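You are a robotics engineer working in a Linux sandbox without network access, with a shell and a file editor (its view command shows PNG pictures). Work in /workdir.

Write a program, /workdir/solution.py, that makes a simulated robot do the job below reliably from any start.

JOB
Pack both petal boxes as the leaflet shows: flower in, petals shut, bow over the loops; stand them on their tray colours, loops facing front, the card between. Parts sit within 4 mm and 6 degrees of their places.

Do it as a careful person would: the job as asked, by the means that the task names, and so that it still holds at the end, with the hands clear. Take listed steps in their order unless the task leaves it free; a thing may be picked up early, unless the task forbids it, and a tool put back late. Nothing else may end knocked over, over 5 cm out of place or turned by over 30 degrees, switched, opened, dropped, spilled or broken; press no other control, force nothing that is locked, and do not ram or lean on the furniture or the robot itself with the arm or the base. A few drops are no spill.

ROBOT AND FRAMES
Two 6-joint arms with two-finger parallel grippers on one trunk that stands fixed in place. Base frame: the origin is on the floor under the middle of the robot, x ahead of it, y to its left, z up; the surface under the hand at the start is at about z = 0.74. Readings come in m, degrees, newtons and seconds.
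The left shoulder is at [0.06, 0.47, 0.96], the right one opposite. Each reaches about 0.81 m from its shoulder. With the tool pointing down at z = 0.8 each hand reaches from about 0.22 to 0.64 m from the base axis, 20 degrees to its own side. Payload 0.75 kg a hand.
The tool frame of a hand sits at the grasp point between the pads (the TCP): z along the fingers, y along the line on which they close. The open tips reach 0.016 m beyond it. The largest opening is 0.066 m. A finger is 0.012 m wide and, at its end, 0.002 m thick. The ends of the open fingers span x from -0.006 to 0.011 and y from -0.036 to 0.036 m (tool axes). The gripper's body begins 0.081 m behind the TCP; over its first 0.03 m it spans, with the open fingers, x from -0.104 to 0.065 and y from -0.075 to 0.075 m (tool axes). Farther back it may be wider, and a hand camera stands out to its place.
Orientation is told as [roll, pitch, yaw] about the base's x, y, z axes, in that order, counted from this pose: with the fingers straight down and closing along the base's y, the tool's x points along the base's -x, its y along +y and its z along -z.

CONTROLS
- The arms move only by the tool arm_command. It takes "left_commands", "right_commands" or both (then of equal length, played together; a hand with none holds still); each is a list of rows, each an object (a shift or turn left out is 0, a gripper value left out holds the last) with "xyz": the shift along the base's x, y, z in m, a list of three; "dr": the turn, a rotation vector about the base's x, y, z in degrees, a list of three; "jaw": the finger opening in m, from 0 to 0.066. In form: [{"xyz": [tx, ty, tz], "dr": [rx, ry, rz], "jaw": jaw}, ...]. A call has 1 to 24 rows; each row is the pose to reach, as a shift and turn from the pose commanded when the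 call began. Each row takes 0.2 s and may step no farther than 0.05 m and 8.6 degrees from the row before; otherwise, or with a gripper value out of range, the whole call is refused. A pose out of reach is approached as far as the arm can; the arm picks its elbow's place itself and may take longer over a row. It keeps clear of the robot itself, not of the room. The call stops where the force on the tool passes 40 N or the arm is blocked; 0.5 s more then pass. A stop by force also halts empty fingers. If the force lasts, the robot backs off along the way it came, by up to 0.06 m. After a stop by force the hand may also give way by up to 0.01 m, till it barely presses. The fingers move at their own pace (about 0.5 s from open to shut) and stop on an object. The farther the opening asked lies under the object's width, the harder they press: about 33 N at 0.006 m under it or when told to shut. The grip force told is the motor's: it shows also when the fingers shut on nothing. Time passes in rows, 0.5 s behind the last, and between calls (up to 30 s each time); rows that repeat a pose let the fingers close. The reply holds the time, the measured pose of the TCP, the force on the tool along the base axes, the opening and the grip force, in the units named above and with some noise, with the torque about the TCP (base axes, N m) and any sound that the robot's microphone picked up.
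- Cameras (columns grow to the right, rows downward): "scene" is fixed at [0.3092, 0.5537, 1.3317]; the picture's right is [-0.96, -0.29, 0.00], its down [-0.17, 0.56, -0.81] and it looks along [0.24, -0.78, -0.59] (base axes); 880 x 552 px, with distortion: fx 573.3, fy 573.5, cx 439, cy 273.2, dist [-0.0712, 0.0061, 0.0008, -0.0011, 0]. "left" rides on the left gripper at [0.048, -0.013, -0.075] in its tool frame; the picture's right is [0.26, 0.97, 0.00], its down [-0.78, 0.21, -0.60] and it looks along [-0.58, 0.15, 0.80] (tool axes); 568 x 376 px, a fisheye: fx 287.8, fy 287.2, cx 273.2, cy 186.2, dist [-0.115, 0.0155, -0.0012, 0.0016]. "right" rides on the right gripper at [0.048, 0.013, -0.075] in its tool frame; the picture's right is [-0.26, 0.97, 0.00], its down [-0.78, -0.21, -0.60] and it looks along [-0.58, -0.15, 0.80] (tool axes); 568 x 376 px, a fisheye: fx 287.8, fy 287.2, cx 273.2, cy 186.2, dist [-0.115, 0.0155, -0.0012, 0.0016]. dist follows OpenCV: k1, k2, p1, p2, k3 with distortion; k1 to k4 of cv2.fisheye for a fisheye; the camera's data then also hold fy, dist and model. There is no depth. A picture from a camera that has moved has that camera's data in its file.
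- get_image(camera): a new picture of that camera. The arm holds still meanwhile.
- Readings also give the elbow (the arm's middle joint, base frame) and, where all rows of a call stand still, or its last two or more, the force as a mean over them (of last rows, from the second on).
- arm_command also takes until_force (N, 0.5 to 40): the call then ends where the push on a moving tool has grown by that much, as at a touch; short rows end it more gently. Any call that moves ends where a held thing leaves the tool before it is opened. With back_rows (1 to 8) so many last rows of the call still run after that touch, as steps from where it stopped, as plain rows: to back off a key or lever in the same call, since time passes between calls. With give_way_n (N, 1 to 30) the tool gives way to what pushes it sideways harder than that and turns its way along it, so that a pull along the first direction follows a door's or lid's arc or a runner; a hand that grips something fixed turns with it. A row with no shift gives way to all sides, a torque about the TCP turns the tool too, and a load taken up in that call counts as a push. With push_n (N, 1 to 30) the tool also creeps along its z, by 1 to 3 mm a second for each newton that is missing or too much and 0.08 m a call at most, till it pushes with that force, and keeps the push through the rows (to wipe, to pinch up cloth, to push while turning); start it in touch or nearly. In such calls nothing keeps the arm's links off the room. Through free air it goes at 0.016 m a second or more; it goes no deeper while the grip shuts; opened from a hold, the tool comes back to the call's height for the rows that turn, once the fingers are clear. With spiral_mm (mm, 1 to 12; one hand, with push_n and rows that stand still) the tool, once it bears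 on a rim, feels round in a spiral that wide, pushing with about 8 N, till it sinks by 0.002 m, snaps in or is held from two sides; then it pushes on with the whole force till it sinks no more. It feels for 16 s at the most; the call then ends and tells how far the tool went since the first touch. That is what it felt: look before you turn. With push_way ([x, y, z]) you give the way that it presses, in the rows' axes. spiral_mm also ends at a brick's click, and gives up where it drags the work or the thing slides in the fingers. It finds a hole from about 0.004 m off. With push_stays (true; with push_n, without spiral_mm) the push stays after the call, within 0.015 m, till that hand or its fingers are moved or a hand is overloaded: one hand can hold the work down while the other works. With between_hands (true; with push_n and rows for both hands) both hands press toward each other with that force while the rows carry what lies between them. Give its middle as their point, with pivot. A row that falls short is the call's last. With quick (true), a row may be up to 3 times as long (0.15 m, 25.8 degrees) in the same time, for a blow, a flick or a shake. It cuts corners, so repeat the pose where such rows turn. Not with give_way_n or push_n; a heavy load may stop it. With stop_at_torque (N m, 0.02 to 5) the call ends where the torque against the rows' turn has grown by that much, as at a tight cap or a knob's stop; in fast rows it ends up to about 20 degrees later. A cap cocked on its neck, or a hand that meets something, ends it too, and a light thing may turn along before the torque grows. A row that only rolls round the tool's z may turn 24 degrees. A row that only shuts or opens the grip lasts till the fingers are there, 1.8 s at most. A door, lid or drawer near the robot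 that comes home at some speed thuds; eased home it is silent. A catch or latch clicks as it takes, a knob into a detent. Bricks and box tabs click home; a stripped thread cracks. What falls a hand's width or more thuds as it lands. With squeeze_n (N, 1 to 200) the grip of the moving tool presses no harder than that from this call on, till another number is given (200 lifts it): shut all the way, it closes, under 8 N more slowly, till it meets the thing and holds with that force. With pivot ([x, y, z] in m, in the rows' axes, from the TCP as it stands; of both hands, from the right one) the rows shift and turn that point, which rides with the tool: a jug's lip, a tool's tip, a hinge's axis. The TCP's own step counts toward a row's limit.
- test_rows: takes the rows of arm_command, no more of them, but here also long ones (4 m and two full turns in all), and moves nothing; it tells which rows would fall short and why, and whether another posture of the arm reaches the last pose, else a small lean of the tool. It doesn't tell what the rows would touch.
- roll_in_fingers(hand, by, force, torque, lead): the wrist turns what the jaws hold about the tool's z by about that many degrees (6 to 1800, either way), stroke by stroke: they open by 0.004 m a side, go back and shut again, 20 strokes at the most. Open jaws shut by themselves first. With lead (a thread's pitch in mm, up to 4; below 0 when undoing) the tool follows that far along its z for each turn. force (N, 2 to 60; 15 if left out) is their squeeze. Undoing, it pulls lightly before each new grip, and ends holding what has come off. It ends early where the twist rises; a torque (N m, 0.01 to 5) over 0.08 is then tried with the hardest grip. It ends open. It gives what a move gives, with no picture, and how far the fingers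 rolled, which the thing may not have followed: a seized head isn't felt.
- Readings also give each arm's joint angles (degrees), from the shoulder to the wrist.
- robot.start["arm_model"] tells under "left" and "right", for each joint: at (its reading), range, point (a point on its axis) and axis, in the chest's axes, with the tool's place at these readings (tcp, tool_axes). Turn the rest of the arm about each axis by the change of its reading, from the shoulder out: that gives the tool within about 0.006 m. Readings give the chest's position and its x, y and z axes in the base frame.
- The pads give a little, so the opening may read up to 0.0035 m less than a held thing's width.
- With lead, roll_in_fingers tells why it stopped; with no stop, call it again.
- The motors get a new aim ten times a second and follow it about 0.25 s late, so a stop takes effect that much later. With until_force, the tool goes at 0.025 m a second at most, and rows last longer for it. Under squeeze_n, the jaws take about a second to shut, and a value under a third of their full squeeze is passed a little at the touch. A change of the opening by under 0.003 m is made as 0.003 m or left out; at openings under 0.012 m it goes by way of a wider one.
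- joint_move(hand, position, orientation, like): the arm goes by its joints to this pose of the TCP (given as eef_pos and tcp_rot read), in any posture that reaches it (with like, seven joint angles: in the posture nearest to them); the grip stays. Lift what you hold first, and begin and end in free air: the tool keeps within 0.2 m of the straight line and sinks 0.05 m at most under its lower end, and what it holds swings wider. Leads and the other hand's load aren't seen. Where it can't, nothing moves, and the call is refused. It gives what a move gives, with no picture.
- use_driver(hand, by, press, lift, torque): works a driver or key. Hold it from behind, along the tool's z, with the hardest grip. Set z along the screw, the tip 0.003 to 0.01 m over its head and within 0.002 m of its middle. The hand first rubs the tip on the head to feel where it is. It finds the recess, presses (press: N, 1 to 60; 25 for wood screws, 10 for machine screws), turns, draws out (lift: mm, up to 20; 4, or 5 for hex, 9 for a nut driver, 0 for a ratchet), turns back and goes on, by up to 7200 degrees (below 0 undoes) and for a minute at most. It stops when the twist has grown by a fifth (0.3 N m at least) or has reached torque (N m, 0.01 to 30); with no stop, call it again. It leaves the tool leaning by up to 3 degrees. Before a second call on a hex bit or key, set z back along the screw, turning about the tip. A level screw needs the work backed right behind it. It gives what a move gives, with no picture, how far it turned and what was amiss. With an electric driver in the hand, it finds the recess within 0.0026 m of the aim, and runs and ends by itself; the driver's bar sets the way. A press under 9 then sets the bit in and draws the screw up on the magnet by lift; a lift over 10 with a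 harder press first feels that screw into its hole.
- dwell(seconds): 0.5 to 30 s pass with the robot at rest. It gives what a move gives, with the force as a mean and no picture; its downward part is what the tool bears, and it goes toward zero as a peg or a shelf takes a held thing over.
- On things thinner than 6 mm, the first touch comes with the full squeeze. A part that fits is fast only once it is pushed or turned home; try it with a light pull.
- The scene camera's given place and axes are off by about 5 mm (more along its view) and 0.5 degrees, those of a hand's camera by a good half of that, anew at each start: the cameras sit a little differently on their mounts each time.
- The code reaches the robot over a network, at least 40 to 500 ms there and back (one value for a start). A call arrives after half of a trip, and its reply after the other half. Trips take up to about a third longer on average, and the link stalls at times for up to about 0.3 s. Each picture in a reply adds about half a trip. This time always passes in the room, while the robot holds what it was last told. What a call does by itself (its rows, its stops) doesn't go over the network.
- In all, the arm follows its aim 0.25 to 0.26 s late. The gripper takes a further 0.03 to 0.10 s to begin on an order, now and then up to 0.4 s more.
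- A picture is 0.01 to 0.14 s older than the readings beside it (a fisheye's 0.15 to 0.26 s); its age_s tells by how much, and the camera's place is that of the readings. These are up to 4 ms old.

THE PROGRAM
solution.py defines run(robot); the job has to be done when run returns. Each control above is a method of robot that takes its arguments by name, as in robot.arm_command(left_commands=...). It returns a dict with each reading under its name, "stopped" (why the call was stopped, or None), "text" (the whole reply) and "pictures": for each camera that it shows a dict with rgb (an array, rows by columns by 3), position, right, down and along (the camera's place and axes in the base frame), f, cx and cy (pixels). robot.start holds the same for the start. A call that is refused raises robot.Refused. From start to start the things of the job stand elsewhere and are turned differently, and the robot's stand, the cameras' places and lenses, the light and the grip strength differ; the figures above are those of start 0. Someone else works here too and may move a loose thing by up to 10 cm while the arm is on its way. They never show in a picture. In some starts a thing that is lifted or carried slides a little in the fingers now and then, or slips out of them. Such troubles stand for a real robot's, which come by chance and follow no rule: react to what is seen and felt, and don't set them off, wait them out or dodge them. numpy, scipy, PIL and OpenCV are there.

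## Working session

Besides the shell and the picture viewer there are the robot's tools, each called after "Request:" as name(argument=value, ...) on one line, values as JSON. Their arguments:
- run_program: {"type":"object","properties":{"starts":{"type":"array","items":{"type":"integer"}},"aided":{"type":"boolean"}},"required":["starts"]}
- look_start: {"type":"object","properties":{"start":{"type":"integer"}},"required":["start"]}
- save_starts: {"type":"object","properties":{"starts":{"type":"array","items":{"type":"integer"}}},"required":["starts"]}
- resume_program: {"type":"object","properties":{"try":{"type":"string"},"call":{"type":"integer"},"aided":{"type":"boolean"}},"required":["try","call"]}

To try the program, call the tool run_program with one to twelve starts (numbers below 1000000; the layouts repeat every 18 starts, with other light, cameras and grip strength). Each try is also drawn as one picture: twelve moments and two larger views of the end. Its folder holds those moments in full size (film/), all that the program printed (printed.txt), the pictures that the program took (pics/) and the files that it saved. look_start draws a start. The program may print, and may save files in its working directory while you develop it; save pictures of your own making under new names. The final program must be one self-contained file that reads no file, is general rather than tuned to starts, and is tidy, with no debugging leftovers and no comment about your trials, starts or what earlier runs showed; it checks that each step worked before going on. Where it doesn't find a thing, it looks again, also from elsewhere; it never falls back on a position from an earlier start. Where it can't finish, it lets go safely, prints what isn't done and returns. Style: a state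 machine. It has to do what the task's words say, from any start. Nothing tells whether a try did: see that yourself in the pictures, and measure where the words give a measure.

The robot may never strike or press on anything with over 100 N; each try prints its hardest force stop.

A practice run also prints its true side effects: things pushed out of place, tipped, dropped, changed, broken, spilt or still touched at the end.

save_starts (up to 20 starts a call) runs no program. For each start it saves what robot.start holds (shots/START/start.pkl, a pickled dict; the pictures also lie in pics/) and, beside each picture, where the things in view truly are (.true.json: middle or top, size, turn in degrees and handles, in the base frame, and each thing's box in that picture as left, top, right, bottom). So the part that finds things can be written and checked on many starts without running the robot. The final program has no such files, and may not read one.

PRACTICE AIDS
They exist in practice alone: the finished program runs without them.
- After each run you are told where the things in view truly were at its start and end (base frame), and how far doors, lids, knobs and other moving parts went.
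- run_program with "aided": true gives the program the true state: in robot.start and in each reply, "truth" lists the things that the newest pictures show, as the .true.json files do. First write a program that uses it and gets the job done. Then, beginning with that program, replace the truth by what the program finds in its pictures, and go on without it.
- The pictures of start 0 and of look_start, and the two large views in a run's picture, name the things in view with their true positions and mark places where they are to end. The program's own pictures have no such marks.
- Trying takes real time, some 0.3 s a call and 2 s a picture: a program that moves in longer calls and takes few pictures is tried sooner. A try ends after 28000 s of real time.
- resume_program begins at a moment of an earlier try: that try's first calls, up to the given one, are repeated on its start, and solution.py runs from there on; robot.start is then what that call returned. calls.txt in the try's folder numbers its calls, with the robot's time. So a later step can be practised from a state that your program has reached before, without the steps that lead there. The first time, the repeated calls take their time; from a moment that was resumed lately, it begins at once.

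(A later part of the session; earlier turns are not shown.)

Request:
run_program(starts=[198,199,200,201,202,203,204,205,206,207,208,209], aided=true)

```text
start 198: the program ran to its end; ended at 241 s after 113 calls; force stops 0; side effects: none; picture: runs/077_start198/film.png
truly, at the start (base frame, m): wooden favour tray middle [0.557, -0.152, 0.749], turned -61.0 degrees; green favour box middle [0.342, 0.002, 0.74], turned -27.0 degrees; yellow wax rose middle [0.522, 0.126, 0.755], turned 118.0 degrees; ribbon bow middle [0.312, 0.101, 0.746], turned 142.0 degrees; pink favour box middle [0.367, -0.254, 0.74], turned -5.0 degrees; purple wax peony middle [0.341, -0.43, 0.75], turned 173.0 degrees; ribbon bow middle [0.454, -0.452, 0.746], turned 91.0 degrees; greeting card middle [0.631, -0.399, 0.773], turned -58.0 degrees; green box back loop petal middle [0.393, -0.024, 0.757], turned to 72.0 degrees (shut 0.0, open 70.0); green box front loop petal middle [0.292, 0.028, 0.757], turned to 72.0 degrees (shut 0.0, open 70.0); green box left petal middle [0.365, 0.047, 0.752], turned to 72.0 degrees (shut 0.0, open 70.0); green box right petal middle [0.319, -0.043, 0.752], turned to 72.0 degrees (shut 0.0, open 70.0); pink box right petal middle [0.363, -0.304, 0.752], turned to 72.0 degrees (shut 0.0, open 70.0); pink box back loop petal middle [0.424, -0.259, 0.757], turned to 72.0 degrees (shut 0.0, open 70.0); pink box front loop petal middle [0.311, -0.249, 0.757], turned to 72.0 degrees (shut 0.0, open 70.0); pink box left petal middle [0.372, -0.204, 0.752], turned to 72.0 degrees (shut 0.0, open 70.0)
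truly, at the end (base frame, m): wooden favour tray middle [0.557, -0.152, 0.749], turned -61.0 degrees; green favour box middle [0.3, 0.298, 0.74], turned -45.0 degrees; yellow wax rose middle [0.522, 0.126, 0.755], turned 118.0 degrees; ribbon bow middle [0.381, 0.145, 0.746], turned 136.0 degrees; pink favour box middle [0.305, -0.298, 0.74], turned 0.0 degrees; purple wax peony middle [0.341, -0.43, 0.75], turned 173.0 degrees; ribbon bow middle [0.454, -0.452, 0.746], turned 91.0 degrees; greeting card middle [0.631, -0.399, 0.773], turned -58.0 degrees; pink box right petal middle [0.305, -0.348, 0.753], turned to 68.5 degrees (shut 0.0, open 70.0); pink box back loop petal middle [0.362, -0.298, 0.757], turned to 71.7 degrees (shut 0.0, open 70.0); pink box front loop petal middle [0.249, -0.298, 0.757], turned to 71.7 degrees (shut 0.0, open 70.0); pink box left petal middle [0.305, -0.248, 0.752], turned to 72.7 degrees (shut 0.0, open 70.0); brass finial middle [0.289, 0.48, 0.755], turned -90.0 degrees; green wax tablet middle [0.409, 0.475, 0.785], turned -90.0 degrees; green box front loop petal middle [0.261, 0.339, 0.758], turned to 71.7 degrees (shut 0.0, open 70.0); green box left petal middle [0.336, 0.333, 0.754], turned to 67.7 degrees (shut 0.0, open 70.0)
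truly, parts that move: green box back loop petal turns from 0 (shut) to 70 (open) degrees: 72 at the start, 71.7 to 72 on the way, 71.7 at the end; green box front loop petal turns from 0 (shut) to 70 (open) degrees: 72 at the start, 71.7 to 72 on the way, 71.7 at the end; green box left petal turns from 0 (shut) to 70 (open) degrees: 72 at the start, 67.5 to 84 on the way, 67.7 at the end; green box right petal turns from 0 (shut) to 70 (open) degrees: 72 at the start, 72 to 72.5 on the way, 72.5 at the end; pink box right petal turns from 0 (shut) to 70 (open) degrees: 72 at the start, 67.6 to 84 on the way, 68.5 at the end; pink box back loop petal turns from 0 (shut) to 70 (open) degrees: 72 at the start, 71.7 to 72 on the way, 71.7 at the end; pink box front loop petal turns from 0 (shut) to 70 (open) degrees: 72 at the start, 71.7 to 72 on the way, 71.7 at the end; pink box left petal turns from 0 (shut) to 70 (open) degrees: 72 at the start, 72 to 72.7 on the way, 72.7 at the end
CLEAR: the pink box is not where it was
CLEAR: the pink box is not where it was
CLEAR: the pink box is not where it was
CLEAR: the pink box is not where it was
CLEAR: the pink box is not where it was put

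start 199: the program ran to its end; ended at 810 s after 427 calls; force stops 0; side effects: none; picture: runs/077_start199/film.png
truly, at the start (base frame, m): wooden favour tray middle [0.492, -0.032, 0.749], turned -88.0 degrees; green favour box middle [0.292, 0.112, 0.74], turned 114.0 degrees; yellow wax rose middle [0.465, 0.148, 0.755], turned 100.0 degrees; ribbon bow middle [0.297, 0.232, 0.746], turned -26.0 degrees; pink favour box middle [0.36, -0.079, 0.74], turned -93.0 degrees; purple wax peony middle [0.218, -0.264, 0.75], turned 77.0 degrees; ribbon bow middle [0.267, -0.403, 0.746], turned 141.0 degrees; greeting card middle [0.415, -0.261, 0.773], turned -78.0 degrees; card holder middle [0.415, -0.261, 0.75], turned -78.0 degrees; green box front loop petal middle [0.315, 0.06, 0.757], turned to 72.1 degrees (shut 0.0, open 70.0); green box left petal middle [0.246, 0.091, 0.752], turned to 72.2 degrees (shut 0.0, open 70.0); green box back loop petal middle [0.269, 0.164, 0.757], turned to 72.1 degrees (shut 0.0, open 70.0); pink box back loop petal middle [0.357, -0.136, 0.757], turned to 72.1 degrees (shut 0.0, open 70.0); green box right petal middle [0.338, 0.133, 0.752], turned to 72.2 degrees (shut 0.0, open 70.0); pink box front loop petal middle [0.363, -0.022, 0.757], turned to 72.1 degrees (shut 0.0, open 70.0); pink box right petal middle [0.309, -0.076, 0.752], turned to 72.2 degrees (shut 0.0, open 70.0)
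truly, at the end (base frame, m): wooden favour tray middle [0.336, -0.004, 0.749], turned -90.0 degrees; green favour box middle [0.335, 0.086, 0.746], turned 4.0 degrees; yellow wax rose middle [0.336, 0.086, 0.762], turned -13.0 degrees; ribbon bow middle [0.336, 0.086, 0.81], turned -176.0 degrees; pink favour box middle [0.336, -0.094, 0.746], turned 176.0 degrees; ribbon bow middle [0.338, -0.094, 0.81], turned -4.0 degrees; greeting card middle [0.336, -0.004, 0.771], turned -89.0 degrees; green wax tablet middle [0.359, 0.575, 0.785], turned -90.0 degrees; pink wax tablet middle [0.439, 0.575, 0.785], turned -90.0 degrees; tablet holder middle [0.399, 0.615, 0.75], turned -90.0 degrees; card holder middle [0.413, -0.261, 0.75], turned -78.0 degrees; blue wax tablet middle [0.439, 0.655, 0.785], turned -90.0 degrees; pink box left petal middle [0.335, -0.12, 0.772], turned to 4.7 degrees (shut 0.0, open 70.0); green box left petal middle [0.333, 0.112, 0.772], turned to 4.9 degrees (shut 0.0, open 70.0); pink box back loop petal middle [0.315, -0.093, 0.779], turned to -0.0 degrees (shut 0.0, open 70.0); pink box front loop petal middle [0.358, -0.095, 0.779], turned to -0.0 degrees (shut 0.0, open 70.0)
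truly, parts that move: green box front loop petal turns from 0 (shut) to 70 (open) degrees: 72.1 at the start, -0 to 72.1 on the way, -0 at the end; green box left petal turns from 0 (shut) to 70 (open) degrees: 72.2 at the start, -0 to 73.3 on the way, 4.9 at the end; green box back loop petal turns from 0 (shut) to 70 (open) degrees: 72.1 at the start, -0 to 72.1 on the way, -0 at the end; pink box back loop petal turns from 0 (shut) to 70 (open) degrees: 72.1 at the start, -0 to 72.1 on the way, -0 at the end; green box right petal turns from 0 (shut) to 70 (open) degrees: 72.2 at the start, -0 to 84 on the way, 4.8 at the end; pink box front loop petal turns from 0 (shut) to 70 (open) degrees: 72.1 at the start, -0 to 72.1 on the way, -0 at the end; pink box right petal turns from 0 (shut) to 70 (open) degrees: 72.2 at the start, -0 to 84 on the way, 5.1 at the end; pink box left petal turns from 0 (shut) to 70 (open) degrees: 72.2 at the start, -0 to 73.4 on the way, 4.7 at the end
SURVEY: not found: card

start 200: the program ran to its end; ended at 832 s after 545 calls; force stops 0; side effects: none; picture: runs/077_start200/film.png
truly, at the start (base frame, m): wooden favour tray middle [0.494, -0.03, 0.749], turned -90.0 degrees; green favour box middle [0.343, 0.115, 0.74], turned 18.0 degrees; yellow wax rose middle [0.437, 0.32, 0.755], turned 142.0 degrees; ribbon bow middle [0.369, 0.027, 0.746], turned -159.0 degrees; pink favour box middle [0.303, -0.093, 0.74], turned 171.0 degrees; purple wax peony middle [0.377, -0.043, 0.75], turned 18.0 degrees; ribbon bow middle [0.287, -0.26, 0.746], turned -86.0 degrees; greeting card middle [0.477, -0.262, 0.773], turned -110.0 degrees; pink box front loop petal middle [0.36, -0.102, 0.757], turned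 to 72.1 degrees (shut 0.0, open 70.0); pink box left petal middle [0.296, -0.143, 0.752], turned to 72.2 degrees (shut 0.0, open 70.0); green box front loop petal middle [0.288, 0.097, 0.757], turned to 72.1 degrees (shut 0.0, open 70.0); green box back loop petal middle [0.397, 0.132, 0.757], turned to 72.1 degrees (shut 0.0, open 70.0); green box left petal middle [0.327, 0.163, 0.752], turned to 72.2 degrees (shut 0.0, open 70.0); green box right petal middle [0.358, 0.067, 0.752], turned to 72.2 degrees (shut 0.0, open 70.0); card holder middle [0.477, -0.262, 0.75], turned -110.0 degrees; pink box back loop petal middle [0.247, -0.085, 0.757], turned to 72.1 degrees (shut 0.0, open 70.0)
truly, at the end (base frame, m): wooden favour tray middle [0.333, -0.001, 0.749], turned -89.0 degrees; green favour box middle [0.332, 0.089, 0.746], turned -175.0 degrees; yellow wax rose middle [0.332, 0.089, 0.762], turned 59.0 degrees; ribbon bow middle [0.334, 0.089, 0.81], turned 5.0 degrees; pink favour box middle [0.334, -0.091, 0.746], turned -3.0 degrees; purple wax peony middle [0.335, -0.09, 0.757], turned 71.0 degrees; ribbon bow middle [0.336, -0.091, 0.81], turned -3.0 degrees; greeting card middle [0.334, -0.001, 0.777], turned -88.0 degrees; green wax tablet middle [0.359, 0.575, 0.785], turned -90.0 degrees; brass finial middle [0.239, 0.58, 0.755], turned -90.0 degrees; pink wax tablet middle [0.439, 0.575, 0.785], turned -90.0 degrees; yellow wax tablet middle [0.359, 0.655, 0.785], turned -90.0 degrees; tablet holder middle [0.399, 0.615, 0.75], turned -90.0 degrees; blue wax tablet middle [0.439, 0.655, 0.785], turned -90.0 degrees; card holder middle [0.48, -0.263, 0.75], turned -110.0 degrees; pink box right petal middle [0.333, -0.117, 0.772], turned to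 4.9 degrees (shut 0.0, open 70.0)
truly, parts that move: pink box front loop petal turns from 0 (shut) to 70 (open) degrees: 72.1 at the start, -0 to 72.1 on the way, -0 at the end; pink box left petal turns from 0 (shut) to 70 (open) degrees: 72.2 at the start, -0 to 84 on the way, 4.8 at the end; green box front loop petal turns from 0 (shut) to 70 (open) degrees: 72.1 at the start, -0 to 72.1 on the way, -0 at the end; green box back loop petal turns from 0 (shut) to 70 (open) degrees: 72.1 at the start, -0 to 72.1 on the way, -0 at the end; green box left petal turns from 0 (shut) to 70 (open) degrees: 72.2 at the start, -0 to 84 on the way, 4.5 at the end; green box right petal turns from 0 (shut) to 70 (open) degrees: 72.2 at the start, -0 to 72.6 on the way, 5.3 at the end; pink box back loop petal turns from 0 (shut) to 70 (open) degrees: 72.1 at the start, -0 to 72.1 on the way, -0 at the end; pink box right petal turns from 0 (shut) to 70 (open) degrees: 72.2 at the start, -0 to 72.9 on the way, 4.9 at the end
FETCH_TRAY: the tray is not where it was slid

start 201: the program ran to its end; ended at 862 s after 490 calls; force stops 0; side effects: none; picture: runs/077_start201/film.png
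truly, at the start (base frame, m): wooden favour tray middle [0.494, -0.023, 0.749], turned -95.0 degrees; green favour box middle [0.306, 0.024, 0.74], turned -69.0 degrees; yellow wax rose middle [0.447, 0.285, 0.755], turned -87.0 degrees; ribbon bow middle [0.355, 0.15, 0.746], turned -103.0 degrees; pink favour box middle [0.377, -0.151, 0.74], turned -25.0 degrees; purple wax peony middle [0.427, -0.308, 0.75], turned -86.0 degrees; ribbon bow middle [0.291, -0.333, 0.746], turned 29.0 degrees; greeting card middle [0.512, -0.321, 0.773], turned -96.0 degrees; pink box right petal middle [0.355, -0.197, 0.752], turned to 72.2 degrees (shut 0.0, open 70.0); pink box back loop petal middle [0.428, -0.175, 0.757], turned to 72.1 degrees (shut 0.0, open 70.0); pink box front loop petal middle [0.325, -0.127, 0.757], turned to 72.1 degrees (shut 0.0, open 70.0); green box front loop petal middle [0.285, 0.077, 0.757], turned to 72.1 degrees (shut 0.0, open 70.0); pink box left petal middle [0.398, -0.106, 0.752], turned to 72.2 degrees (shut 0.0, open 70.0); green box left petal middle [0.353, 0.042, 0.752], turned to 72.2 degrees (shut 0.0, open 70.0); green box right petal middle [0.259, 0.006, 0.752], turned to 72.2 degrees (shut 0.0, open 70.0); green box back loop petal middle [0.326, -0.029, 0.757], turned to 72.1 degrees (shut 0.0, open 70.0)
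truly, at the end (base frame, m): wooden favour tray middle [0.332, 0.001, 0.749], turned -90.0 degrees; green favour box middle [0.332, 0.091, 0.746], turned -176.0 degrees; yellow wax rose middle [0.332, 0.091, 0.762], turned -136.0 degrees; ribbon bow middle [0.333, 0.091, 0.81], turned -176.0 degrees; pink favour box middle [0.333, -0.089, 0.746], turned 176.0 degrees; purple wax peony middle [0.332, -0.089, 0.757], turned -26.0 degrees; ribbon bow middle [0.334, -0.089, 0.81], turned 176.0 degrees; greeting card middle [0.332, 0.002, 0.771], turned -89.0 degrees; green wax tablet middle [0.359, 0.575, 0.785], turned -90.0 degrees; brass finial middle [0.239, 0.58, 0.755], turned -90.0 degrees; pink wax tablet middle [0.439, 0.575, 0.785], turned -90.0 degrees; yellow wax tablet middle [0.359, 0.655, 0.785], turned -90.0 degrees; tablet holder middle [0.399, 0.615, 0.75], turned -90.0 degrees; blue wax tablet middle [0.439, 0.655, 0.785], turned -90.0 degrees; card holder middle [0.51, -0.321, 0.75], turned -97.0 degrees; green box right petal middle [0.33, 0.118, 0.772], turned to 5.4 degrees (shut 0.0, open 70.0)
truly, parts that move: pink box right petal turns from 0 (shut) to 70 (open) degrees: 72.2 at the start, -0 to 84 on the way, 4.8 at the end; pink box back loop petal turns from 0 (shut) to 70 (open) degrees: 72.1 at the start, -0 to 72.1 on the way, -0 at the end; pink box front loop petal turns from 0 (shut) to 70 (open) degrees: 72.1 at the start, -0 to 72.1 on the way, -0 at the end; green box front loop petal turns from 0 (shut) to 70 (open) degrees: 72.1 at the start, -0 to 72.1 on the way, -0 at the end; pink box left petal turns from 0 (shut) to 70 (open) degrees: 72.2 at the start, -0 to 73 on the way, 4.9 at the end; green box left petal turns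 from 0 (shut) to 70 (open) degrees: 72.2 at the start, -0 to 84 on the way, 4.6 at the end; green box right petal turns from 0 (shut) to 70 (open) degrees: 72.2 at the start, -0 to 72.6 on the way, 5.4 at the end; green box back loop petal turns from 0 (shut) to 70 (open) degrees: 72.1 at the start, -0 to 72.1 on the way, -0 at the end
FLOWER: the grip on the rose is 0 mm wide
FLOWER: the rose is not where it was
STAND: a move was stopped: stopped in row 9 (left hand): the held thing left the tool; the commanded pose is now the measured one

start 202: the program ran to its end; ended at 837 s after 553 calls; force stops 0; side effects: none; picture: runs/077_start202/film.png
truly, at the start (base frame, m): wooden favour tray middle [0.52, -0.048, 0.749], turned -96.0 degrees; green favour box middle [0.335, 0.046, 0.74], turned -70.0 degrees; yellow wax rose middle [0.365, 0.196, 0.755], turned 17.0 degrees; ribbon bow middle [0.503, 0.259, 0.746], turned -86.0 degrees; pink favour box middle [0.408, -0.22, 0.74], turned -58.0 degrees; purple wax peony middle [0.326, -0.136, 0.75], turned 133.0 degrees; ribbon bow middle [0.411, -0.083, 0.746], turned -37.0 degrees; greeting card middle [0.541, -0.324, 0.773], turned -104.0 degrees; green box front loop petal middle [0.315, 0.099, 0.757], turned to 72.1 degrees (shut 0.0, open 70.0); green box right petal middle [0.287, 0.028, 0.752], turned to 72.2 degrees (shut 0.0, open 70.0); green box back loop petal middle [0.354, -0.008, 0.757], turned to 72.1 degrees (shut 0.0, open 70.0); green box left petal middle [0.382, 0.063, 0.752], turned to 72.2 degrees (shut 0.0, open 70.0); pink box front loop petal middle [0.378, -0.172, 0.757], turned to 72.1 degrees (shut 0.0, open 70.0); pink box right petal middle [0.366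, -0.247, 0.752], turned to 72.2 degrees (shut 0.0, open 70.0); pink box left petal middle [0.451, -0.193, 0.752], turned to 72.2 degrees (shut 0.0, open 70.0); pink box back loop petal middle [0.439, -0.268, 0.757], turned to 72.1 degrees (shut 0.0, open 70.0)
truly, at the end (base frame, m): wooden favour tray middle [0.329, 0.0, 0.749], turned -87.0 degrees; green favour box middle [0.325, 0.09, 0.746], turned -173.0 degrees; yellow wax rose middle [0.325, 0.091, 0.762], turned -35.0 degrees; ribbon bow middle [0.326, 0.09, 0.81], turned -173.0 degrees; pink favour box middle [0.334, -0.09, 0.746], turned 179.0 degrees; purple wax peony middle [0.333, -0.088, 0.757], turned -172.0 degrees; ribbon bow middle [0.333, -0.09, 0.81], turned 179.0 degrees; greeting card middle [0.329, 0.0, 0.771], turned -86.0 degrees; brass finial middle [0.289, 0.53, 0.755], turned -90.0 degrees; green wax tablet middle [0.409, 0.525, 0.785], turned -90.0 degrees; yellow wax tablet middle [0.409, 0.605, 0.785], turned -90.0 degrees; pink wax tablet middle [0.489, 0.525, 0.785], turned -90.0 degrees; tablet holder middle [0.449, 0.565, 0.75], turned -90.0 degrees; blue wax tablet middle [0.489, 0.605, 0.785], turned -90.0 degrees; card holder middle [0.541, -0.324, 0.75], turned -104.0 degrees; pink box left petal middle [0.333, -0.117, 0.772], turned to 5.8 degrees (shut 0.0, open 70.0)
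truly, parts that move: green box front loop petal turns from 0 (shut) to 70 (open) degrees: 72.1 at the start, -0 to 72.1 on the way, -0 at the end; green box right petal turns from 0 (shut) to 70 (open) degrees: 72.2 at the start, -0 to 75 on the way, 5.1 at the end; green box back loop petal turns from 0 (shut) to 70 (open) degrees: 72.1 at the start, -0 to 72.1 on the way, -0 at the end; green box left petal turns from 0 (shut) to 70 (open) degrees: 72.2 at the start, -0 to 84 on the way, 4.8 at the end; pink box front loop petal turns from 0 (shut) to 70 (open) degrees: 72.1 at the start, -0 to 77.4 on the way, -0 at the end; pink box right petal turns from 0 (shut) to 70 (open) degrees: 72.2 at the start, -0 to 84 on the way, 5.1 at the end; pink box left petal turns from 0 (shut) to 70 (open) degrees: 72.2 at the start, -0 to 72.5 on the way, 5.8 at the end; pink box back loop petal turns from 0 (shut) to 70 (open) degrees: 72.1 at the start, -0 to 79 on the way, -0 at the end

start 203: the program ran to its end; ended at 625 s after 433 calls; force stops 0; side effects: none; picture: runs/077_start203/film.png
truly, at the start (base frame, m): wooden favour tray middle [0.487, -0.017, 0.749], turned -86.0 degrees; green favour box middle [0.302, 0.021, 0.74], turned -6.0 degrees; yellow wax rose middle [0.399, 0.183, 0.755], turned -36.0 degrees; ribbon bow middle [0.537, 0.184, 0.746], turned 5.0 degrees; pink favour box middle [0.362, -0.145, 0.74], turned -160.0 degrees; purple wax peony middle [0.271, -0.295, 0.75], turned 83.0 degrees; ribbon bow middle [0.37, -0.247, 0.746], turned 8.0 degrees; greeting card middle [0.479, -0.275, 0.773], turned -95.0 degrees; pink box back loop petal middle [0.309, -0.165, 0.757], turned to 72.1 degrees (shut 0.0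, open 70.0); green box front loop petal middle [0.246, 0.027, 0.757], turned to 72.1 degrees (shut 0.0, open 70.0); green box left petal middle [0.307, 0.072, 0.752], turned to 72.2 degrees (shut 0.0, open 70.0); green box back loop petal middle [0.359, 0.016, 0.757], turned to 72.1 degrees (shut 0.0, open 70.0); pink box right petal middle [0.345, -0.098, 0.752], turned to 72.2 degrees (shut 0.0, open 70.0); pink box left petal middle [0.38, -0.193, 0.752], turned to 72.2 degrees (shut 0.0, open 70.0); green box right petal middle [0.297, -0.029, 0.752], turned to 72.2 degrees (shut 0.0, open 70.0); pink box front loop petal middle [0.416, -0.126, 0.757], turned to 72.1 degrees (shut 0.0, open 70.0)
truly, at the end (base frame, m): wooden favour tray middle [0.329, -0.002, 0.749], turned -90.0 degrees; green favour box middle [0.329, 0.088, 0.746], turned -176.0 degrees; yellow wax rose middle [0.329, 0.088, 0.762], turned 180.0 degrees; ribbon bow middle [0.328, 0.088, 0.81], turned -176.0 degrees; pink favour box middle [0.329, -0.092, 0.746], turned -4.0 degrees; purple wax peony middle [0.33, -0.091, 0.757], turned -165.0 degrees; ribbon bow middle [0.328, -0.091, 0.81], turned 176.0 degrees; greeting card middle [0.329, -0.001, 0.771], turned -89.0 degrees; green wax tablet middle [0.359, 0.575, 0.785], turned -90.0 degrees; pink wax tablet middle [0.439, 0.575, 0.785], turned -90.0 degrees; tablet holder middle [0.399, 0.615, 0.75], turned -90.0 degrees; blue wax tablet middle [0.439, 0.655, 0.785], turned -90.0 degrees; card holder middle [0.478, -0.276, 0.75], turned -96.0 degrees; pink box right petal middle [0.327, -0.118, 0.772], turned to 5.2 degrees (shut 0.0, open 70.0); green box right petal middle [0.328, 0.115, 0.772], turned to 5.2 degrees (shut 0.0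, open 70.0); pink box front loop petal middle [0.308, -0.09, 0.779], turned to -0.0 degrees (shut 0.0, open 70.0)
truly, parts that move: pink box back loop petal turns from 0 (shut) to 70 (open) degrees: 72.1 at the start, -0 to 72.1 on the way, -0 at the end; green box front loop petal turns from 0 (shut) to 70 (open) degrees: 72.1 at the start, -0 to 72.1 on the way, -0 at the end; green box left petal turns from 0 (shut) to 70 (open) degrees: 72.2 at the start, -0 to 84 on the way, 5.1 at the end; green box back loop petal turns from 0 (shut) to 70 (open) degrees: 72.1 at the start, -0 to 72.1 on the way, -0 at the end; pink box right petal turns from 0 (shut) to 70 (open) degrees: 72.2 at the start, -0 to 84 on the way, 5.2 at the end; pink box left petal turns from 0 (shut) to 70 (open) degrees: 72.2 at the start, -0 to 84 on the way, 4.7 at the end; green box right petal turns from 0 (shut) to 70 (open) degrees: 72.2 at the start, -0 to 73.8 on the way, 5.2 at the end; pink box front loop petal turns from 0 (shut) to 70 (open) degrees: 72.1 at the start, -0 to 72.1 on the way, -0 at the end

start 204: the program ran to its end; ended at 846 s after 502 calls; force stops 0; side effects: none; picture: runs/077_start204/film.png
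truly, at the start (base frame, m): wooden favour tray middle [0.538, -0.063, 0.749], turned -84.0 degrees; green favour box middle [0.378, 0.114, 0.74], turned -67.0 degrees; yellow wax rose middle [0.42, -0.038, 0.755], turned -23.0 degrees; ribbon bow middle [0.328, 0.003, 0.746], turned -176.0 degrees; pink favour box middle [0.31, -0.083, 0.74], turned -105.0 degrees; purple wax peony middle [0.429, -0.343, 0.75], turned 62.0 degrees; ribbon bow middle [0.529, -0.287, 0.746], turned -4.0 degrees; greeting card middle [0.622, -0.273, 0.773], turned -97.0 degrees; card holder middle [0.622, -0.273, 0.75], turned -97.0 degrees; green box right petal middle [0.331, 0.094, 0.752], turned to 72.2 degrees (shut 0.0, open 70.0); pink box front loop petal middle [0.324, -0.028, 0.757], turned to 72.1 degrees (shut 0.0, open 70.0); green box back loop petal middle [0.4, 0.062, 0.757], turned to 72.1 degrees (shut 0.0, open 70.0); green box front loop petal middle [0.355, 0.166, 0.757], turned to 72.1 degrees (shut 0.0, open 70.0); pink box right petal middle [0.261, -0.07, 0.752], turned to 72.2 degrees (shut 0.0, open 70.0); green box left petal middle [0.424, 0.134, 0.752], turned to 72.2 degrees (shut 0.0, open 70.0); pink box left petal middle [0.358, -0.096, 0.752], turned to 72.2 degrees (shut 0.0, open 70.0)
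truly, at the end (base frame, m): wooden favour tray middle [0.339, -0.001, 0.749], turned -92.0 degrees; green favour box middle [0.341, 0.089, 0.746], turned -178.0 degrees; yellow wax rose middle [0.341, 0.088, 0.762], turned -78.0 degrees; ribbon bow middle [0.34, 0.089, 0.81], turned 2.0 degrees; pink favour box middle [0.336, -0.091, 0.746], turned -6.0 degrees; purple wax peony middle [0.336, -0.089, 0.757], turned 147.0 degrees; ribbon bow middle [0.335, -0.091, 0.81], turned 174.0 degrees; greeting card middle [0.339, -0.001, 0.771], turned -91.0 degrees; green wax tablet middle [0.409, 0.525, 0.785], turned -90.0 degrees; yellow wax tablet middle [0.409, 0.605, 0.785], turned -90.0 degrees; pink wax tablet middle [0.489, 0.525, 0.785], turned -90.0 degrees; tablet holder middle [0.449, 0.565, 0.75], turned -90.0 degrees; blue wax tablet middle [0.489, 0.605, 0.785], turned -90.0 degrees; pink box right petal middle [0.334, -0.118, 0.772], turned to 4.7 degrees (shut 0.0, open 70.0); green box right petal middle [0.34, 0.115, 0.772], turned to 4.7 degrees (shut 0.0, open 70.0); pink box front loop petal middle [0.315, -0.089, 0.779], turned to -0.0 degrees (shut 0.0, open 70.0)
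truly, parts that move: green box right petal turns from 0 (shut) to 70 (open) degrees: 72.2 at the start, -0 to 84 on the way, 4.7 at the end; pink box front loop petal turns from 0 (shut) to 70 (open) degrees: 72.1 at the start, -0 to 72.1 on the way, -0 at the end; green box back loop petal turns from 0 (shut) to 70 (open) degrees: 72.1 at the start, -0 to 74.3 on the way, -0 at the end; green box front loop petal turns from 0 (shut) to 70 (open) degrees: 72.1 at the start, -0 to 75.1 on the way, -0 at the end; pink box right petal turns from 0 (shut) to 70 (open) degrees: 72.2 at the start, -0 to 72.7 on the way, 4.7 at the end; green box left petal turns from 0 (shut) to 70 (open) degrees: 72.2 at the start, -0 to 84 on the way, 5.1 at the end; pink box left petal turns from 0 (shut) to 70 (open) degrees: 72.2 at the start, -0 to 84 on the way, 5.1 at the end; pink box back loop petal turns from 0 (shut) to 70 (open) degrees: 72.1 at the start, -0 to 72.1 on the way, -0 at the end

start 205: the program ran to its end; ended at 645 s after 417 calls; force stops 0; side effects: none; picture: runs/077_start205/film.png
truly, at the start (base frame, m): wooden favour tray middle [0.502, -0.042, 0.749], turned -91.0 degrees; green favour box middle [0.397, 0.125, 0.74], turned -49.0 degrees; yellow wax rose middle [0.494, 0.175, 0.755], turned -58.0 degrees; ribbon bow middle [0.323, 0.31, 0.746], turned -149.0 degrees; pink favour box middle [0.311, -0.132, 0.74], turned 62.0 degrees; purple wax peony middle [0.399, -0.394, 0.75], turned 167.0 degrees; ribbon bow middle [0.406, -0.037, 0.746], turned 106.0 degrees; greeting card middle [0.491, -0.292, 0.773], turned -113.0 degrees; green box front loop petal middle [0.36, 0.167, 0.757], turned to 72.1 degrees (shut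 0.0, open 70.0); green box right petal middle [0.36, 0.091, 0.752], turned to 72.2 degrees (shut 0.0, open 70.0); pink box back loop petal middle [0.338, -0.082, 0.757], turned to 72.1 degrees (shut 0.0, open 70.0); green box back loop petal middle [0.435, 0.082, 0.757], turned to 72.1 degrees (shut 0.0, open 70.0); pink box right petal middle [0.355, -0.156, 0.752], turned to 72.2 degrees (shut 0.0, open 70.0); pink box front loop petal middle [0.284, -0.182, 0.757], turned to 72.1 degrees (shut 0.0, open 70.0); green box left petal middle [0.435, 0.158, 0.752], turned to 72.2 degrees (shut 0.0, open 70.0); pink box left petal middle [0.266, -0.108, 0.752], turned to 72.2 degrees (shut 0.0, open 70.0)
truly, at the end (base frame, m): wooden favour tray middle [0.336, -0.002, 0.749], turned -91.0 degrees; green favour box middle [0.337, 0.088, 0.746], turned -177.0 degrees; yellow wax rose middle [0.337, 0.087, 0.762], turned 156.0 degrees; ribbon bow middle [0.338, 0.088, 0.81], turned 3.0 degrees; pink favour box middle [0.336, -0.092, 0.746], turned 176.0 degrees; ribbon bow middle [0.334, -0.091, 0.81], turned 175.0 degrees; greeting card middle [0.336, -0.001, 0.771], turned -89.0 degrees; brass finial middle [0.239, 0.58, 0.755], turned -90.0 degrees; pink wax tablet middle [0.439, 0.575, 0.785], turned -90.0 degrees; yellow wax tablet middle [0.359, 0.655, 0.785], turned -90.0 degrees; tablet holder middle [0.399, 0.615, 0.75], turned -90.0 degrees; blue wax tablet middle [0.439, 0.655, 0.785], turned -90.0 degrees; card holder middle [0.49, -0.292, 0.75], turned -113.0 degrees; pink box left petal middle [0.333, -0.118, 0.772], turned to 5.1 degrees (shut 0.0, open 70.0); green box right petal middle [0.336, 0.115, 0.772], turned to 4.9 degrees (shut 0.0, open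 70.0); pink box back loop petal middle [0.314, -0.09, 0.779], turned to -0.0 degrees (shut 0.0, open 70.0)
truly, parts that move: green box front loop petal turns from 0 (shut) to 70 (open) degrees: 72.1 at the start, -0 to 72.1 on the way, -0 at the end; green box right petal turns from 0 (shut) to 70 (open) degrees: 72.2 at the start, -0 to 84 on the way, 4.9 at the end; pink box back loop petal turns from 0 (shut) to 70 (open) degrees: 72.1 at the start, -0 to 72.1 on the way, -0 at the end; green box back loop petal turns from 0 (shut) to 70 (open) degrees: 72.1 at the start, -0 to 72.1 on the way, -0 at the end; pink box right petal turns from 0 (shut) to 70 (open) degrees: 72.2 at the start, -0 to 84 on the way, 4.8 at the end; pink box front loop petal turns from 0 (shut) to 70 (open) degrees: 72.1 at the start, -0 to 72.1 on the way, -0 at the end; green box left petal turns from 0 (shut) to 70 (open) degrees: 72.2 at the start, -0 to 84 on the way, 4.9 at the end; pink box left petal turns from 0 (shut) to 70 (open) degrees: 72.2 at the start, -0 to 72.5 on the way, 5.1 at the end

start 206: the program ran to its end; ended at 838 s after 479 calls; force stops 0; side effects: none; picture: runs/077_start206/film.png
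truly, at the start (base frame, m): wooden favour tray middle [0.557, -0.061, 0.749], turned -94.0 degrees; green favour box middle [0.348, -0.223, 0.74], turned -24.0 degrees; yellow wax rose middle [0.252, 0.259, 0.755], turned 107.0 degrees; ribbon bow middle [0.402, 0.106, 0.746], turned -96.0 degrees; pink favour box middle [0.381, -0.369, 0.74], turned 23.0 degrees; purple wax peony middle [0.434, -0.157, 0.75], turned 55.0 degrees; ribbon bow middle [0.367, -0.046, 0.746], turned -70.0 degrees; greeting card middle [0.52, -0.277, 0.773], turned -76.0 degrees; green box back loop petal middle [0.4, -0.245, 0.757], turned to 72.1 degrees (shut 0.0, open 70.0); green box front loop petal middle [0.296, -0.2, 0.757], turned to 72.1 degrees (shut 0.0, open 70.0); green box left petal middle [0.368, -0.177, 0.752], turned to 72.2 degrees (shut 0.0, open 70.0); green box right petal middle [0.328, -0.269, 0.752], turned to 72.2 degrees (shut 0.0, open 70.0); pink box left petal middle [0.361, -0.323, 0.752], turned to 72.2 degrees (shut 0.0, open 70.0); pink box back loop petal middle [0.433, -0.347, 0.757], turned to 72.1 degrees (shut 0.0, open 70.0); pink box front loop petal middle [0.329, -0.392, 0.757], turned to 72.1 degrees (shut 0.0, open 70.0); card holder middle [0.52, -0.277, 0.75], turned -76.0 degrees
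truly, at the end (base frame, m): wooden favour tray middle [0.336, 0.0, 0.749], turned -90.0 degrees; green favour box middle [0.336, 0.09, 0.746], turned -176.0 degrees; ribbon bow middle [0.335, 0.089, 0.81], turned -176.0 degrees; pink favour box middle [0.336, -0.09, 0.746], turned 176.0 degrees; purple wax peony middle [0.336, -0.089, 0.757], turned 108.0 degrees; ribbon bow middle [0.335, -0.09, 0.81], turned -3.0 degrees; greeting card middle [0.336, 0.0, 0.771], turned -89.0 degrees; green wax tablet middle [0.409, 0.525, 0.785], turned -90.0 degrees; yellow wax tablet middle [0.409, 0.605, 0.785], turned -90.0 degrees; pink wax tablet middle [0.489, 0.525, 0.785], turned -90.0 degrees; tablet holder middle [0.449, 0.565, 0.75], turned -90.0 degrees; card holder middle [0.518, -0.277, 0.75], turned -75.0 degrees; pink box left petal middle [0.335, -0.117, 0.772], turned to 4.8 degrees (shut 0.0, open 70.0); green box right petal middle [0.334, 0.116, 0.772], turned to 4.7 degrees (shut 0.0, open 70.0); pink box back loop petal middle [0.315, -0.089, 0.779], turned to -0.0 degrees (shut 0.0, open 70.0); green box back loop petal middle [0.314, 0.088, 0.779], turned to -0.0 degrees (shut 0.0, open 70.0)
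truly, parts that move: green box back loop petal turns from 0 (shut) to 70 (open) degrees: 72.1 at the start, -0 to 72.1 on the way, -0 at the end; green box front loop petal turns from 0 (shut) to 70 (open) degrees: 72.1 at the start, -0 to 72.1 on the way, -0 at the end; green box left petal turns from 0 (shut) to 70 (open) degrees: 72.2 at the start, -0 to 84 on the way, 5.2 at the end; green box right petal turns from 0 (shut) to 70 (open) degrees: 72.2 at the start, -0 to 84 on the way, 4.7 at the end; pink box left petal turns from 0 (shut) to 70 (open) degrees: 72.2 at the start, -0 to 73 on the way, 4.8 at the end; pink box back loop petal turns from 0 (shut) to 70 (open) degrees: 72.1 at the start, -0 to 72.1 on the way, -0 at the end; pink box front loop petal turns from 0 (shut) to 70 (open) degrees: 72.1 at the start, -0 to 72.1 on the way, -0 at the end; pink box right petal turns from 0 (shut) to 70 (open) degrees: 72.2 at the start, -0 to 84 on the way, 4.9 at the end
CLEAR: the grip on the peony is 0 mm wide
FLOWER: the grip on the peony is 53 mm wide

start 207: the program ran to its end; ended at 779 s after 522 calls; force stops 0; side effects: none; picture: runs/077_start207/film.png
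truly, at the start (base frame, m): wooden favour tray middle [0.51, -0.004, 0.749], turned -80.0 degrees; green favour box middle [0.374, -0.015, 0.74], turned 61.0 degrees; yellow wax rose middle [0.258, 0.172, 0.755], turned -19.0 degrees; ribbon bow middle [0.438, 0.282, 0.746], turned 169.0 degrees; pink favour box middle [0.398, -0.227, 0.74], turned 99.0 degrees; purple wax peony middle [0.394, -0.398, 0.75], turned -135.0 degrees; ribbon bow middle [0.259, -0.261, 0.746], turned 107.0 degrees; greeting card middle [0.519, -0.218, 0.773], turned -95.0 degrees; pink box front loop petal middle [0.407, -0.283, 0.757], turned to 72.1 degrees (shut 0.0, open 70.0); pink box right petal middle [0.448, -0.219, 0.752], turned to 72.2 degrees (shut 0.0, open 70.0); card holder middle [0.519, -0.218, 0.75], turned -95.0 degrees; pink box left petal middle [0.348, -0.235, 0.752], turned to 72.2 degrees (shut 0.0, open 70.0); pink box back loop petal middle [0.389, -0.171, 0.757], turned to 72.1 degrees (shut 0.0, open 70.0); green box back loop petal middle [0.401, 0.035, 0.757], turned to 72.1 degrees (shut 0.0, open 70.0); green box left petal middle [0.33, 0.01, 0.752], turned to 72.2 degrees (shut 0.0, open 70.0); green box front loop petal middle [0.346, -0.065, 0.757], turned to 72.1 degrees (shut 0.0, open 70.0)
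truly, at the end (base frame, m): wooden favour tray middle [0.333, -0.002, 0.749], turned -90.0 degrees; green favour box middle [0.332, 0.088, 0.746], turned -176.0 degrees; yellow wax rose middle [0.334, 0.087, 0.762], turned -167.0 degrees; ribbon bow middle [0.334, 0.088, 0.81], turned 4.0 degrees; pink favour box middle [0.333, -0.092, 0.746], turned 177.0 degrees; purple wax peony middle [0.334, -0.092, 0.757], turned -81.0 degrees; ribbon bow middle [0.332, -0.092, 0.81], turned 176.0 degrees; greeting card middle [0.49, -0.222, 0.761], turned -96.0 degrees; card holder middle [0.514, -0.217, 0.75], turned -96.0 degrees; pink box front loop petal middle [0.355, -0.093, 0.779], turned to -0.0 degrees (shut 0.0, open 70.0); pink box left petal middle [0.332, -0.119, 0.772], turned to 6.8 degrees (shut 0.0, open 70.0); pink box back loop petal middle [0.312, -0.091, 0.779], turned to -0.0 degrees (shut 0.0, open 70.0); pink box right petal middle [0.335, -0.065, 0.772], turned to 5.7 degrees (shut 0.0, open 70.0); green wax tablet middle [0.359, 0.575, 0.785], turned -90.0 degrees; brass finial middle [0.239, 0.58, 0.755], turned -90.0 degrees; favour box leaflet middle [0.726, -0.101, 0.873], turned -93.0 degrees
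truly, parts that move: pink box front loop petal turns from 0 (shut) to 70 (open) degrees: 72.1 at the start, -0 to 72.1 on the way, -0 at the end; pink box right petal turns from 0 (shut) to 70 (open) degrees: 72.2 at the start, -0 to 84 on the way, 5.7 at the end; pink box left petal turns from 0 (shut) to 70 (open) degrees: 72.2 at the start, 0 to 84 on the way, 6.8 at the end; pink box back loop petal turns from 0 (shut) to 70 (open) degrees: 72.1 at the start, -0 to 72.1 on the way, -0 at the end; green box back loop petal turns from 0 (shut) to 70 (open) degrees: 72.1 at the start, -0 to 72.1 on the way, -0 at the end; green box left petal turns from 0 (shut) to 70 (open) degrees: 72.2 at the start, -0 to 84 on the way, 4.6 at the end; green box front loop petal turns from 0 (shut) to 70 (open) degrees: 72.1 at the start, -0 to 72.1 on the way, -0 at the end; green box right petal turns from 0 (shut) to 70 (open) degrees: 72.2 at the start, -0 to 73.3 on the way, 5.3 at the end
FLOWER: a move was stopped: stopped in row 3 (left hand): the held thing left the tool; the commanded pose is now the measured one
SHUT: a move was stopped: stopped in row 13 (left hand): the force on the tool changed by as much as was asked; the commanded pose now lies on the row's line, as far along as the tool got
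CARD: the card does not go into its slot
CARD: the card is not where it was
CARD: the card is not where it was

start 208: the program ran to its end; ended at 853 s after 525 calls; force stops 0; side effects: none; picture: runs/077_start208/film.png
truly, at the start (base frame, m): wooden favour tray middle [0.572, -0.06, 0.749], turned -103.0 degrees; green favour box middle [0.41, 0.061, 0.74], turned -173.0 degrees; yellow wax rose middle [0.477, 0.335, 0.755], turned -32.0 degrees; ribbon bow middle [0.602, 0.183, 0.746], turned -80.0 degrees; pink favour box middle [0.413, -0.065, 0.74], turned -145.0 degrees; purple wax peony middle [0.31, -0.331, 0.75], turned 143.0 degrees; ribbon bow middle [0.44, -0.406, 0.746], turned 143.0 degrees; greeting card middle [0.652, -0.321, 0.773], turned -62.0 degrees; green box back loop petal middle [0.354, 0.054, 0.757], turned to 72.1 degrees (shut 0.0, open 70.0); green box right petal middle [0.404, 0.111, 0.752], turned to 72.2 degrees (shut 0.0, open 70.0); pink box left petal middle [0.442, -0.107, 0.752], turned to 72.2 degrees (shut 0.0, open 70.0); pink box back loop petal middle [0.366, -0.098, 0.757], turned to 72.1 degrees (shut 0.0, open 70.0); green box left petal middle [0.416, 0.011, 0.752], turned to 72.2 degrees (shut 0.0, open 70.0); pink box right petal middle [0.384, -0.024, 0.752], turned to 72.2 degrees (shut 0.0, open 70.0); green box front loop petal middle [0.466, 0.068, 0.757], turned to 72.1 degrees (shut 0.0, open 70.0); pink box front loop petal middle [0.46, -0.033, 0.757], turned to 72.1 degrees (shut 0.0, open 70.0)
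truly, at the end (base frame, m): wooden favour tray middle [0.34, -0.005, 0.749], turned -92.0 degrees; green favour box middle [0.344, 0.085, 0.746], turned 2.0 degrees; yellow wax rose middle [0.344, 0.085, 0.762], turned -83.0 degrees; ribbon bow middle [0.343, 0.085, 0.81], turned -178.0 degrees; pink favour box middle [0.337, -0.095, 0.746], turned -6.0 degrees; purple wax peony middle [0.337, -0.093, 0.757], turned -164.0 degrees; ribbon bow middle [0.336, -0.094, 0.81], turned -6.0 degrees; greeting card middle [0.34, -0.005, 0.771], turned -91.0 degrees; brass finial middle [0.289, 0.58, 0.755], turned -90.0 degrees; green wax tablet middle [0.409, 0.575, 0.785], turned -90.0 degrees; yellow wax tablet middle [0.409, 0.655, 0.785], turned -90.0 degrees; pink wax tablet middle [0.489, 0.575, 0.785], turned -90.0 degrees; tablet holder middle [0.449, 0.615, 0.75], turned -90.0 degrees; blue wax tablet middle [0.489, 0.655, 0.785], turned -90.0 degrees; pink box right petal middle [0.334, -0.121, 0.772], turned to 5.2 degrees (shut 0.0, open 70.0); green box left petal middle [0.343, 0.112, 0.772], turned to 4.8 degrees (shut 0.0, open 70.0)
truly, parts that move: green box back loop petal turns from 0 (shut) to 70 (open) degrees: 72.1 at the start, -0 to 72.1 on the way, -0 at the end; green box right petal turns from 0 (shut) to 70 (open) degrees: 72.2 at the start, -0 to 84 on the way, 4.9 at the end; pink box left petal turns from 0 (shut) to 70 (open) degrees: 72.2 at the start, -0 to 84 on the way, 4.6 at the end; pink box back loop petal turns from 0 (shut) to 70 (open) degrees: 72.1 at the start, -0 to 79.1 on the way, -0 at the end; green box left petal turns from 0 (shut) to 70 (open) degrees: 72.2 at the start, -0 to 84 on the way, 4.8 at the end; pink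 box right petal turns from 0 (shut) to 70 (open) degrees: 72.2 at the start, -0 to 73.5 on the way, 5.2 at the end; green box front loop petal turns from 0 (shut) to 70 (open) degrees: 72.1 at the start, -0 to 72.1 on the way, -0 at the end; pink box front loop petal turns from 0 (shut) to 70 (open) degrees: 72.1 at the start, -0 to 72.1 on the way, -0 at the end
FETCH_TRAY: in the tray's way: pink box

start 209: the program ran to its end; ended at 781 s after 532 calls; force stops 0; side effects: none; picture: runs/077_start209/film.png
truly, at the start (base frame, m): wooden favour tray middle [0.504, 0.009, 0.749], turned 76.0 degrees; green favour box middle [0.311, 0.022, 0.74], turned -178.0 degrees; yellow wax rose middle [0.442, 0.359, 0.755], turned 98.0 degrees; ribbon bow middle [0.307, 0.285, 0.746], turned 158.0 degrees; pink favour box middle [0.377, -0.188, 0.74], turned -109.0 degrees; purple wax peony middle [0.497, -0.184, 0.75], turned 145.0 degrees; ribbon bow middle [0.385, -0.342, 0.746], turned -123.0 degrees; greeting card middle [0.518, -0.306, 0.773], turned -90.0 degrees; pink box right petal middle [0.329, -0.172, 0.752], turned to 72.2 degrees (shut 0.0, open 70.0); pink box back loop petal middle [0.358, -0.242, 0.757], turned to 72.1 degrees (shut 0.0, open 70.0); pink box front loop petal middle [0.395, -0.134, 0.757], turned to 72.1 degrees (shut 0.0, open 70.0); pink box left petal middle [0.424, -0.204, 0.752], turned to 72.2 degrees (shut 0.0, open 70.0); green box right petal middle [0.309, 0.072, 0.752], turned to 72.2 degrees (shut 0.0, open 70.0); green box back loop petal middle [0.254, 0.02, 0.757], turned to 72.1 degrees (shut 0.0, open 70.0); green box left petal middle [0.313, -0.028, 0.752], turned to 72.2 degrees (shut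 0.0, open 70.0); green box front loop petal middle [0.368, 0.024, 0.757], turned to 72.1 degrees (shut 0.0, open 70.0)
truly, at the end (base frame, m): wooden favour tray middle [0.341, -0.004, 0.749], turned 89.0 degrees; green favour box middle [0.339, -0.094, 0.746], turned -5.0 degrees; yellow wax rose middle [0.338, -0.095, 0.762], turned -178.0 degrees; ribbon bow middle [0.341, 0.086, 0.81], turned 3.0 degrees; pink favour box middle [0.342, 0.086, 0.746], turned 3.0 degrees; ribbon bow middle [0.34, -0.094, 0.81], turned -5.0 degrees; greeting card middle [0.341, -0.003, 0.771], turned -90.0 degrees; green wax tablet middle [0.359, 0.575, 0.785], turned -90.0 degrees; brass finial middle [0.239, 0.58, 0.755], turned -90.0 degrees; pink wax tablet middle [0.439, 0.575, 0.785], turned -90.0 degrees; yellow wax tablet middle [0.359, 0.655, 0.785], turned -90.0 degrees; tablet holder middle [0.399, 0.615, 0.75], turned -90.0 degrees; blue wax tablet middle [0.439, 0.655, 0.785], turned -90.0 degrees; card holder middle [0.517, -0.306, 0.75], turned -91.0 degrees; green box right petal middle [0.337, -0.12, 0.772], turned to 4.7 degrees (shut 0.0, open 70.0); pink box left petal middle [0.341, 0.113, 0.772], turned to 5.6 degrees (shut 0.0, open 70.0)
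truly, parts that move: pink box right petal turns from 0 (shut) to 70 (open) degrees: 72.2 at the start, -0 to 84 on the way, 4.3 at the end; pink box back loop petal turns from 0 (shut) to 70 (open) degrees: 72.1 at the start, -0 to 73.8 on the way, -0 at the end; pink box front loop petal turns from 0 (shut) to 70 (open) degrees: 72.1 at the start, -0 to 73.1 on the way, -0 at the end; pink box left petal turns from 0 (shut) to 70 (open) degrees: 72.2 at the start, -0 to 84 on the way, 5.6 at the end; green box right petal turns from 0 (shut) to 70 (open) degrees: 72.2 at the start, -0 to 77.7 on the way, 4.7 at the end; green box back loop petal turns from 0 (shut) to 70 (open) degrees: 72.1 at the start, -0 to 72.1 on the way, -0 at the end; green box left petal turns from 0 (shut) to 70 (open) degrees: 72.2 at the start, -0 to 84 on the way, 5 at the end; green box front loop petal turns from 0 (shut) to 70 (open) degrees: 72.1 at the start, -0 to 72.1 on the way, -0 at the end
```

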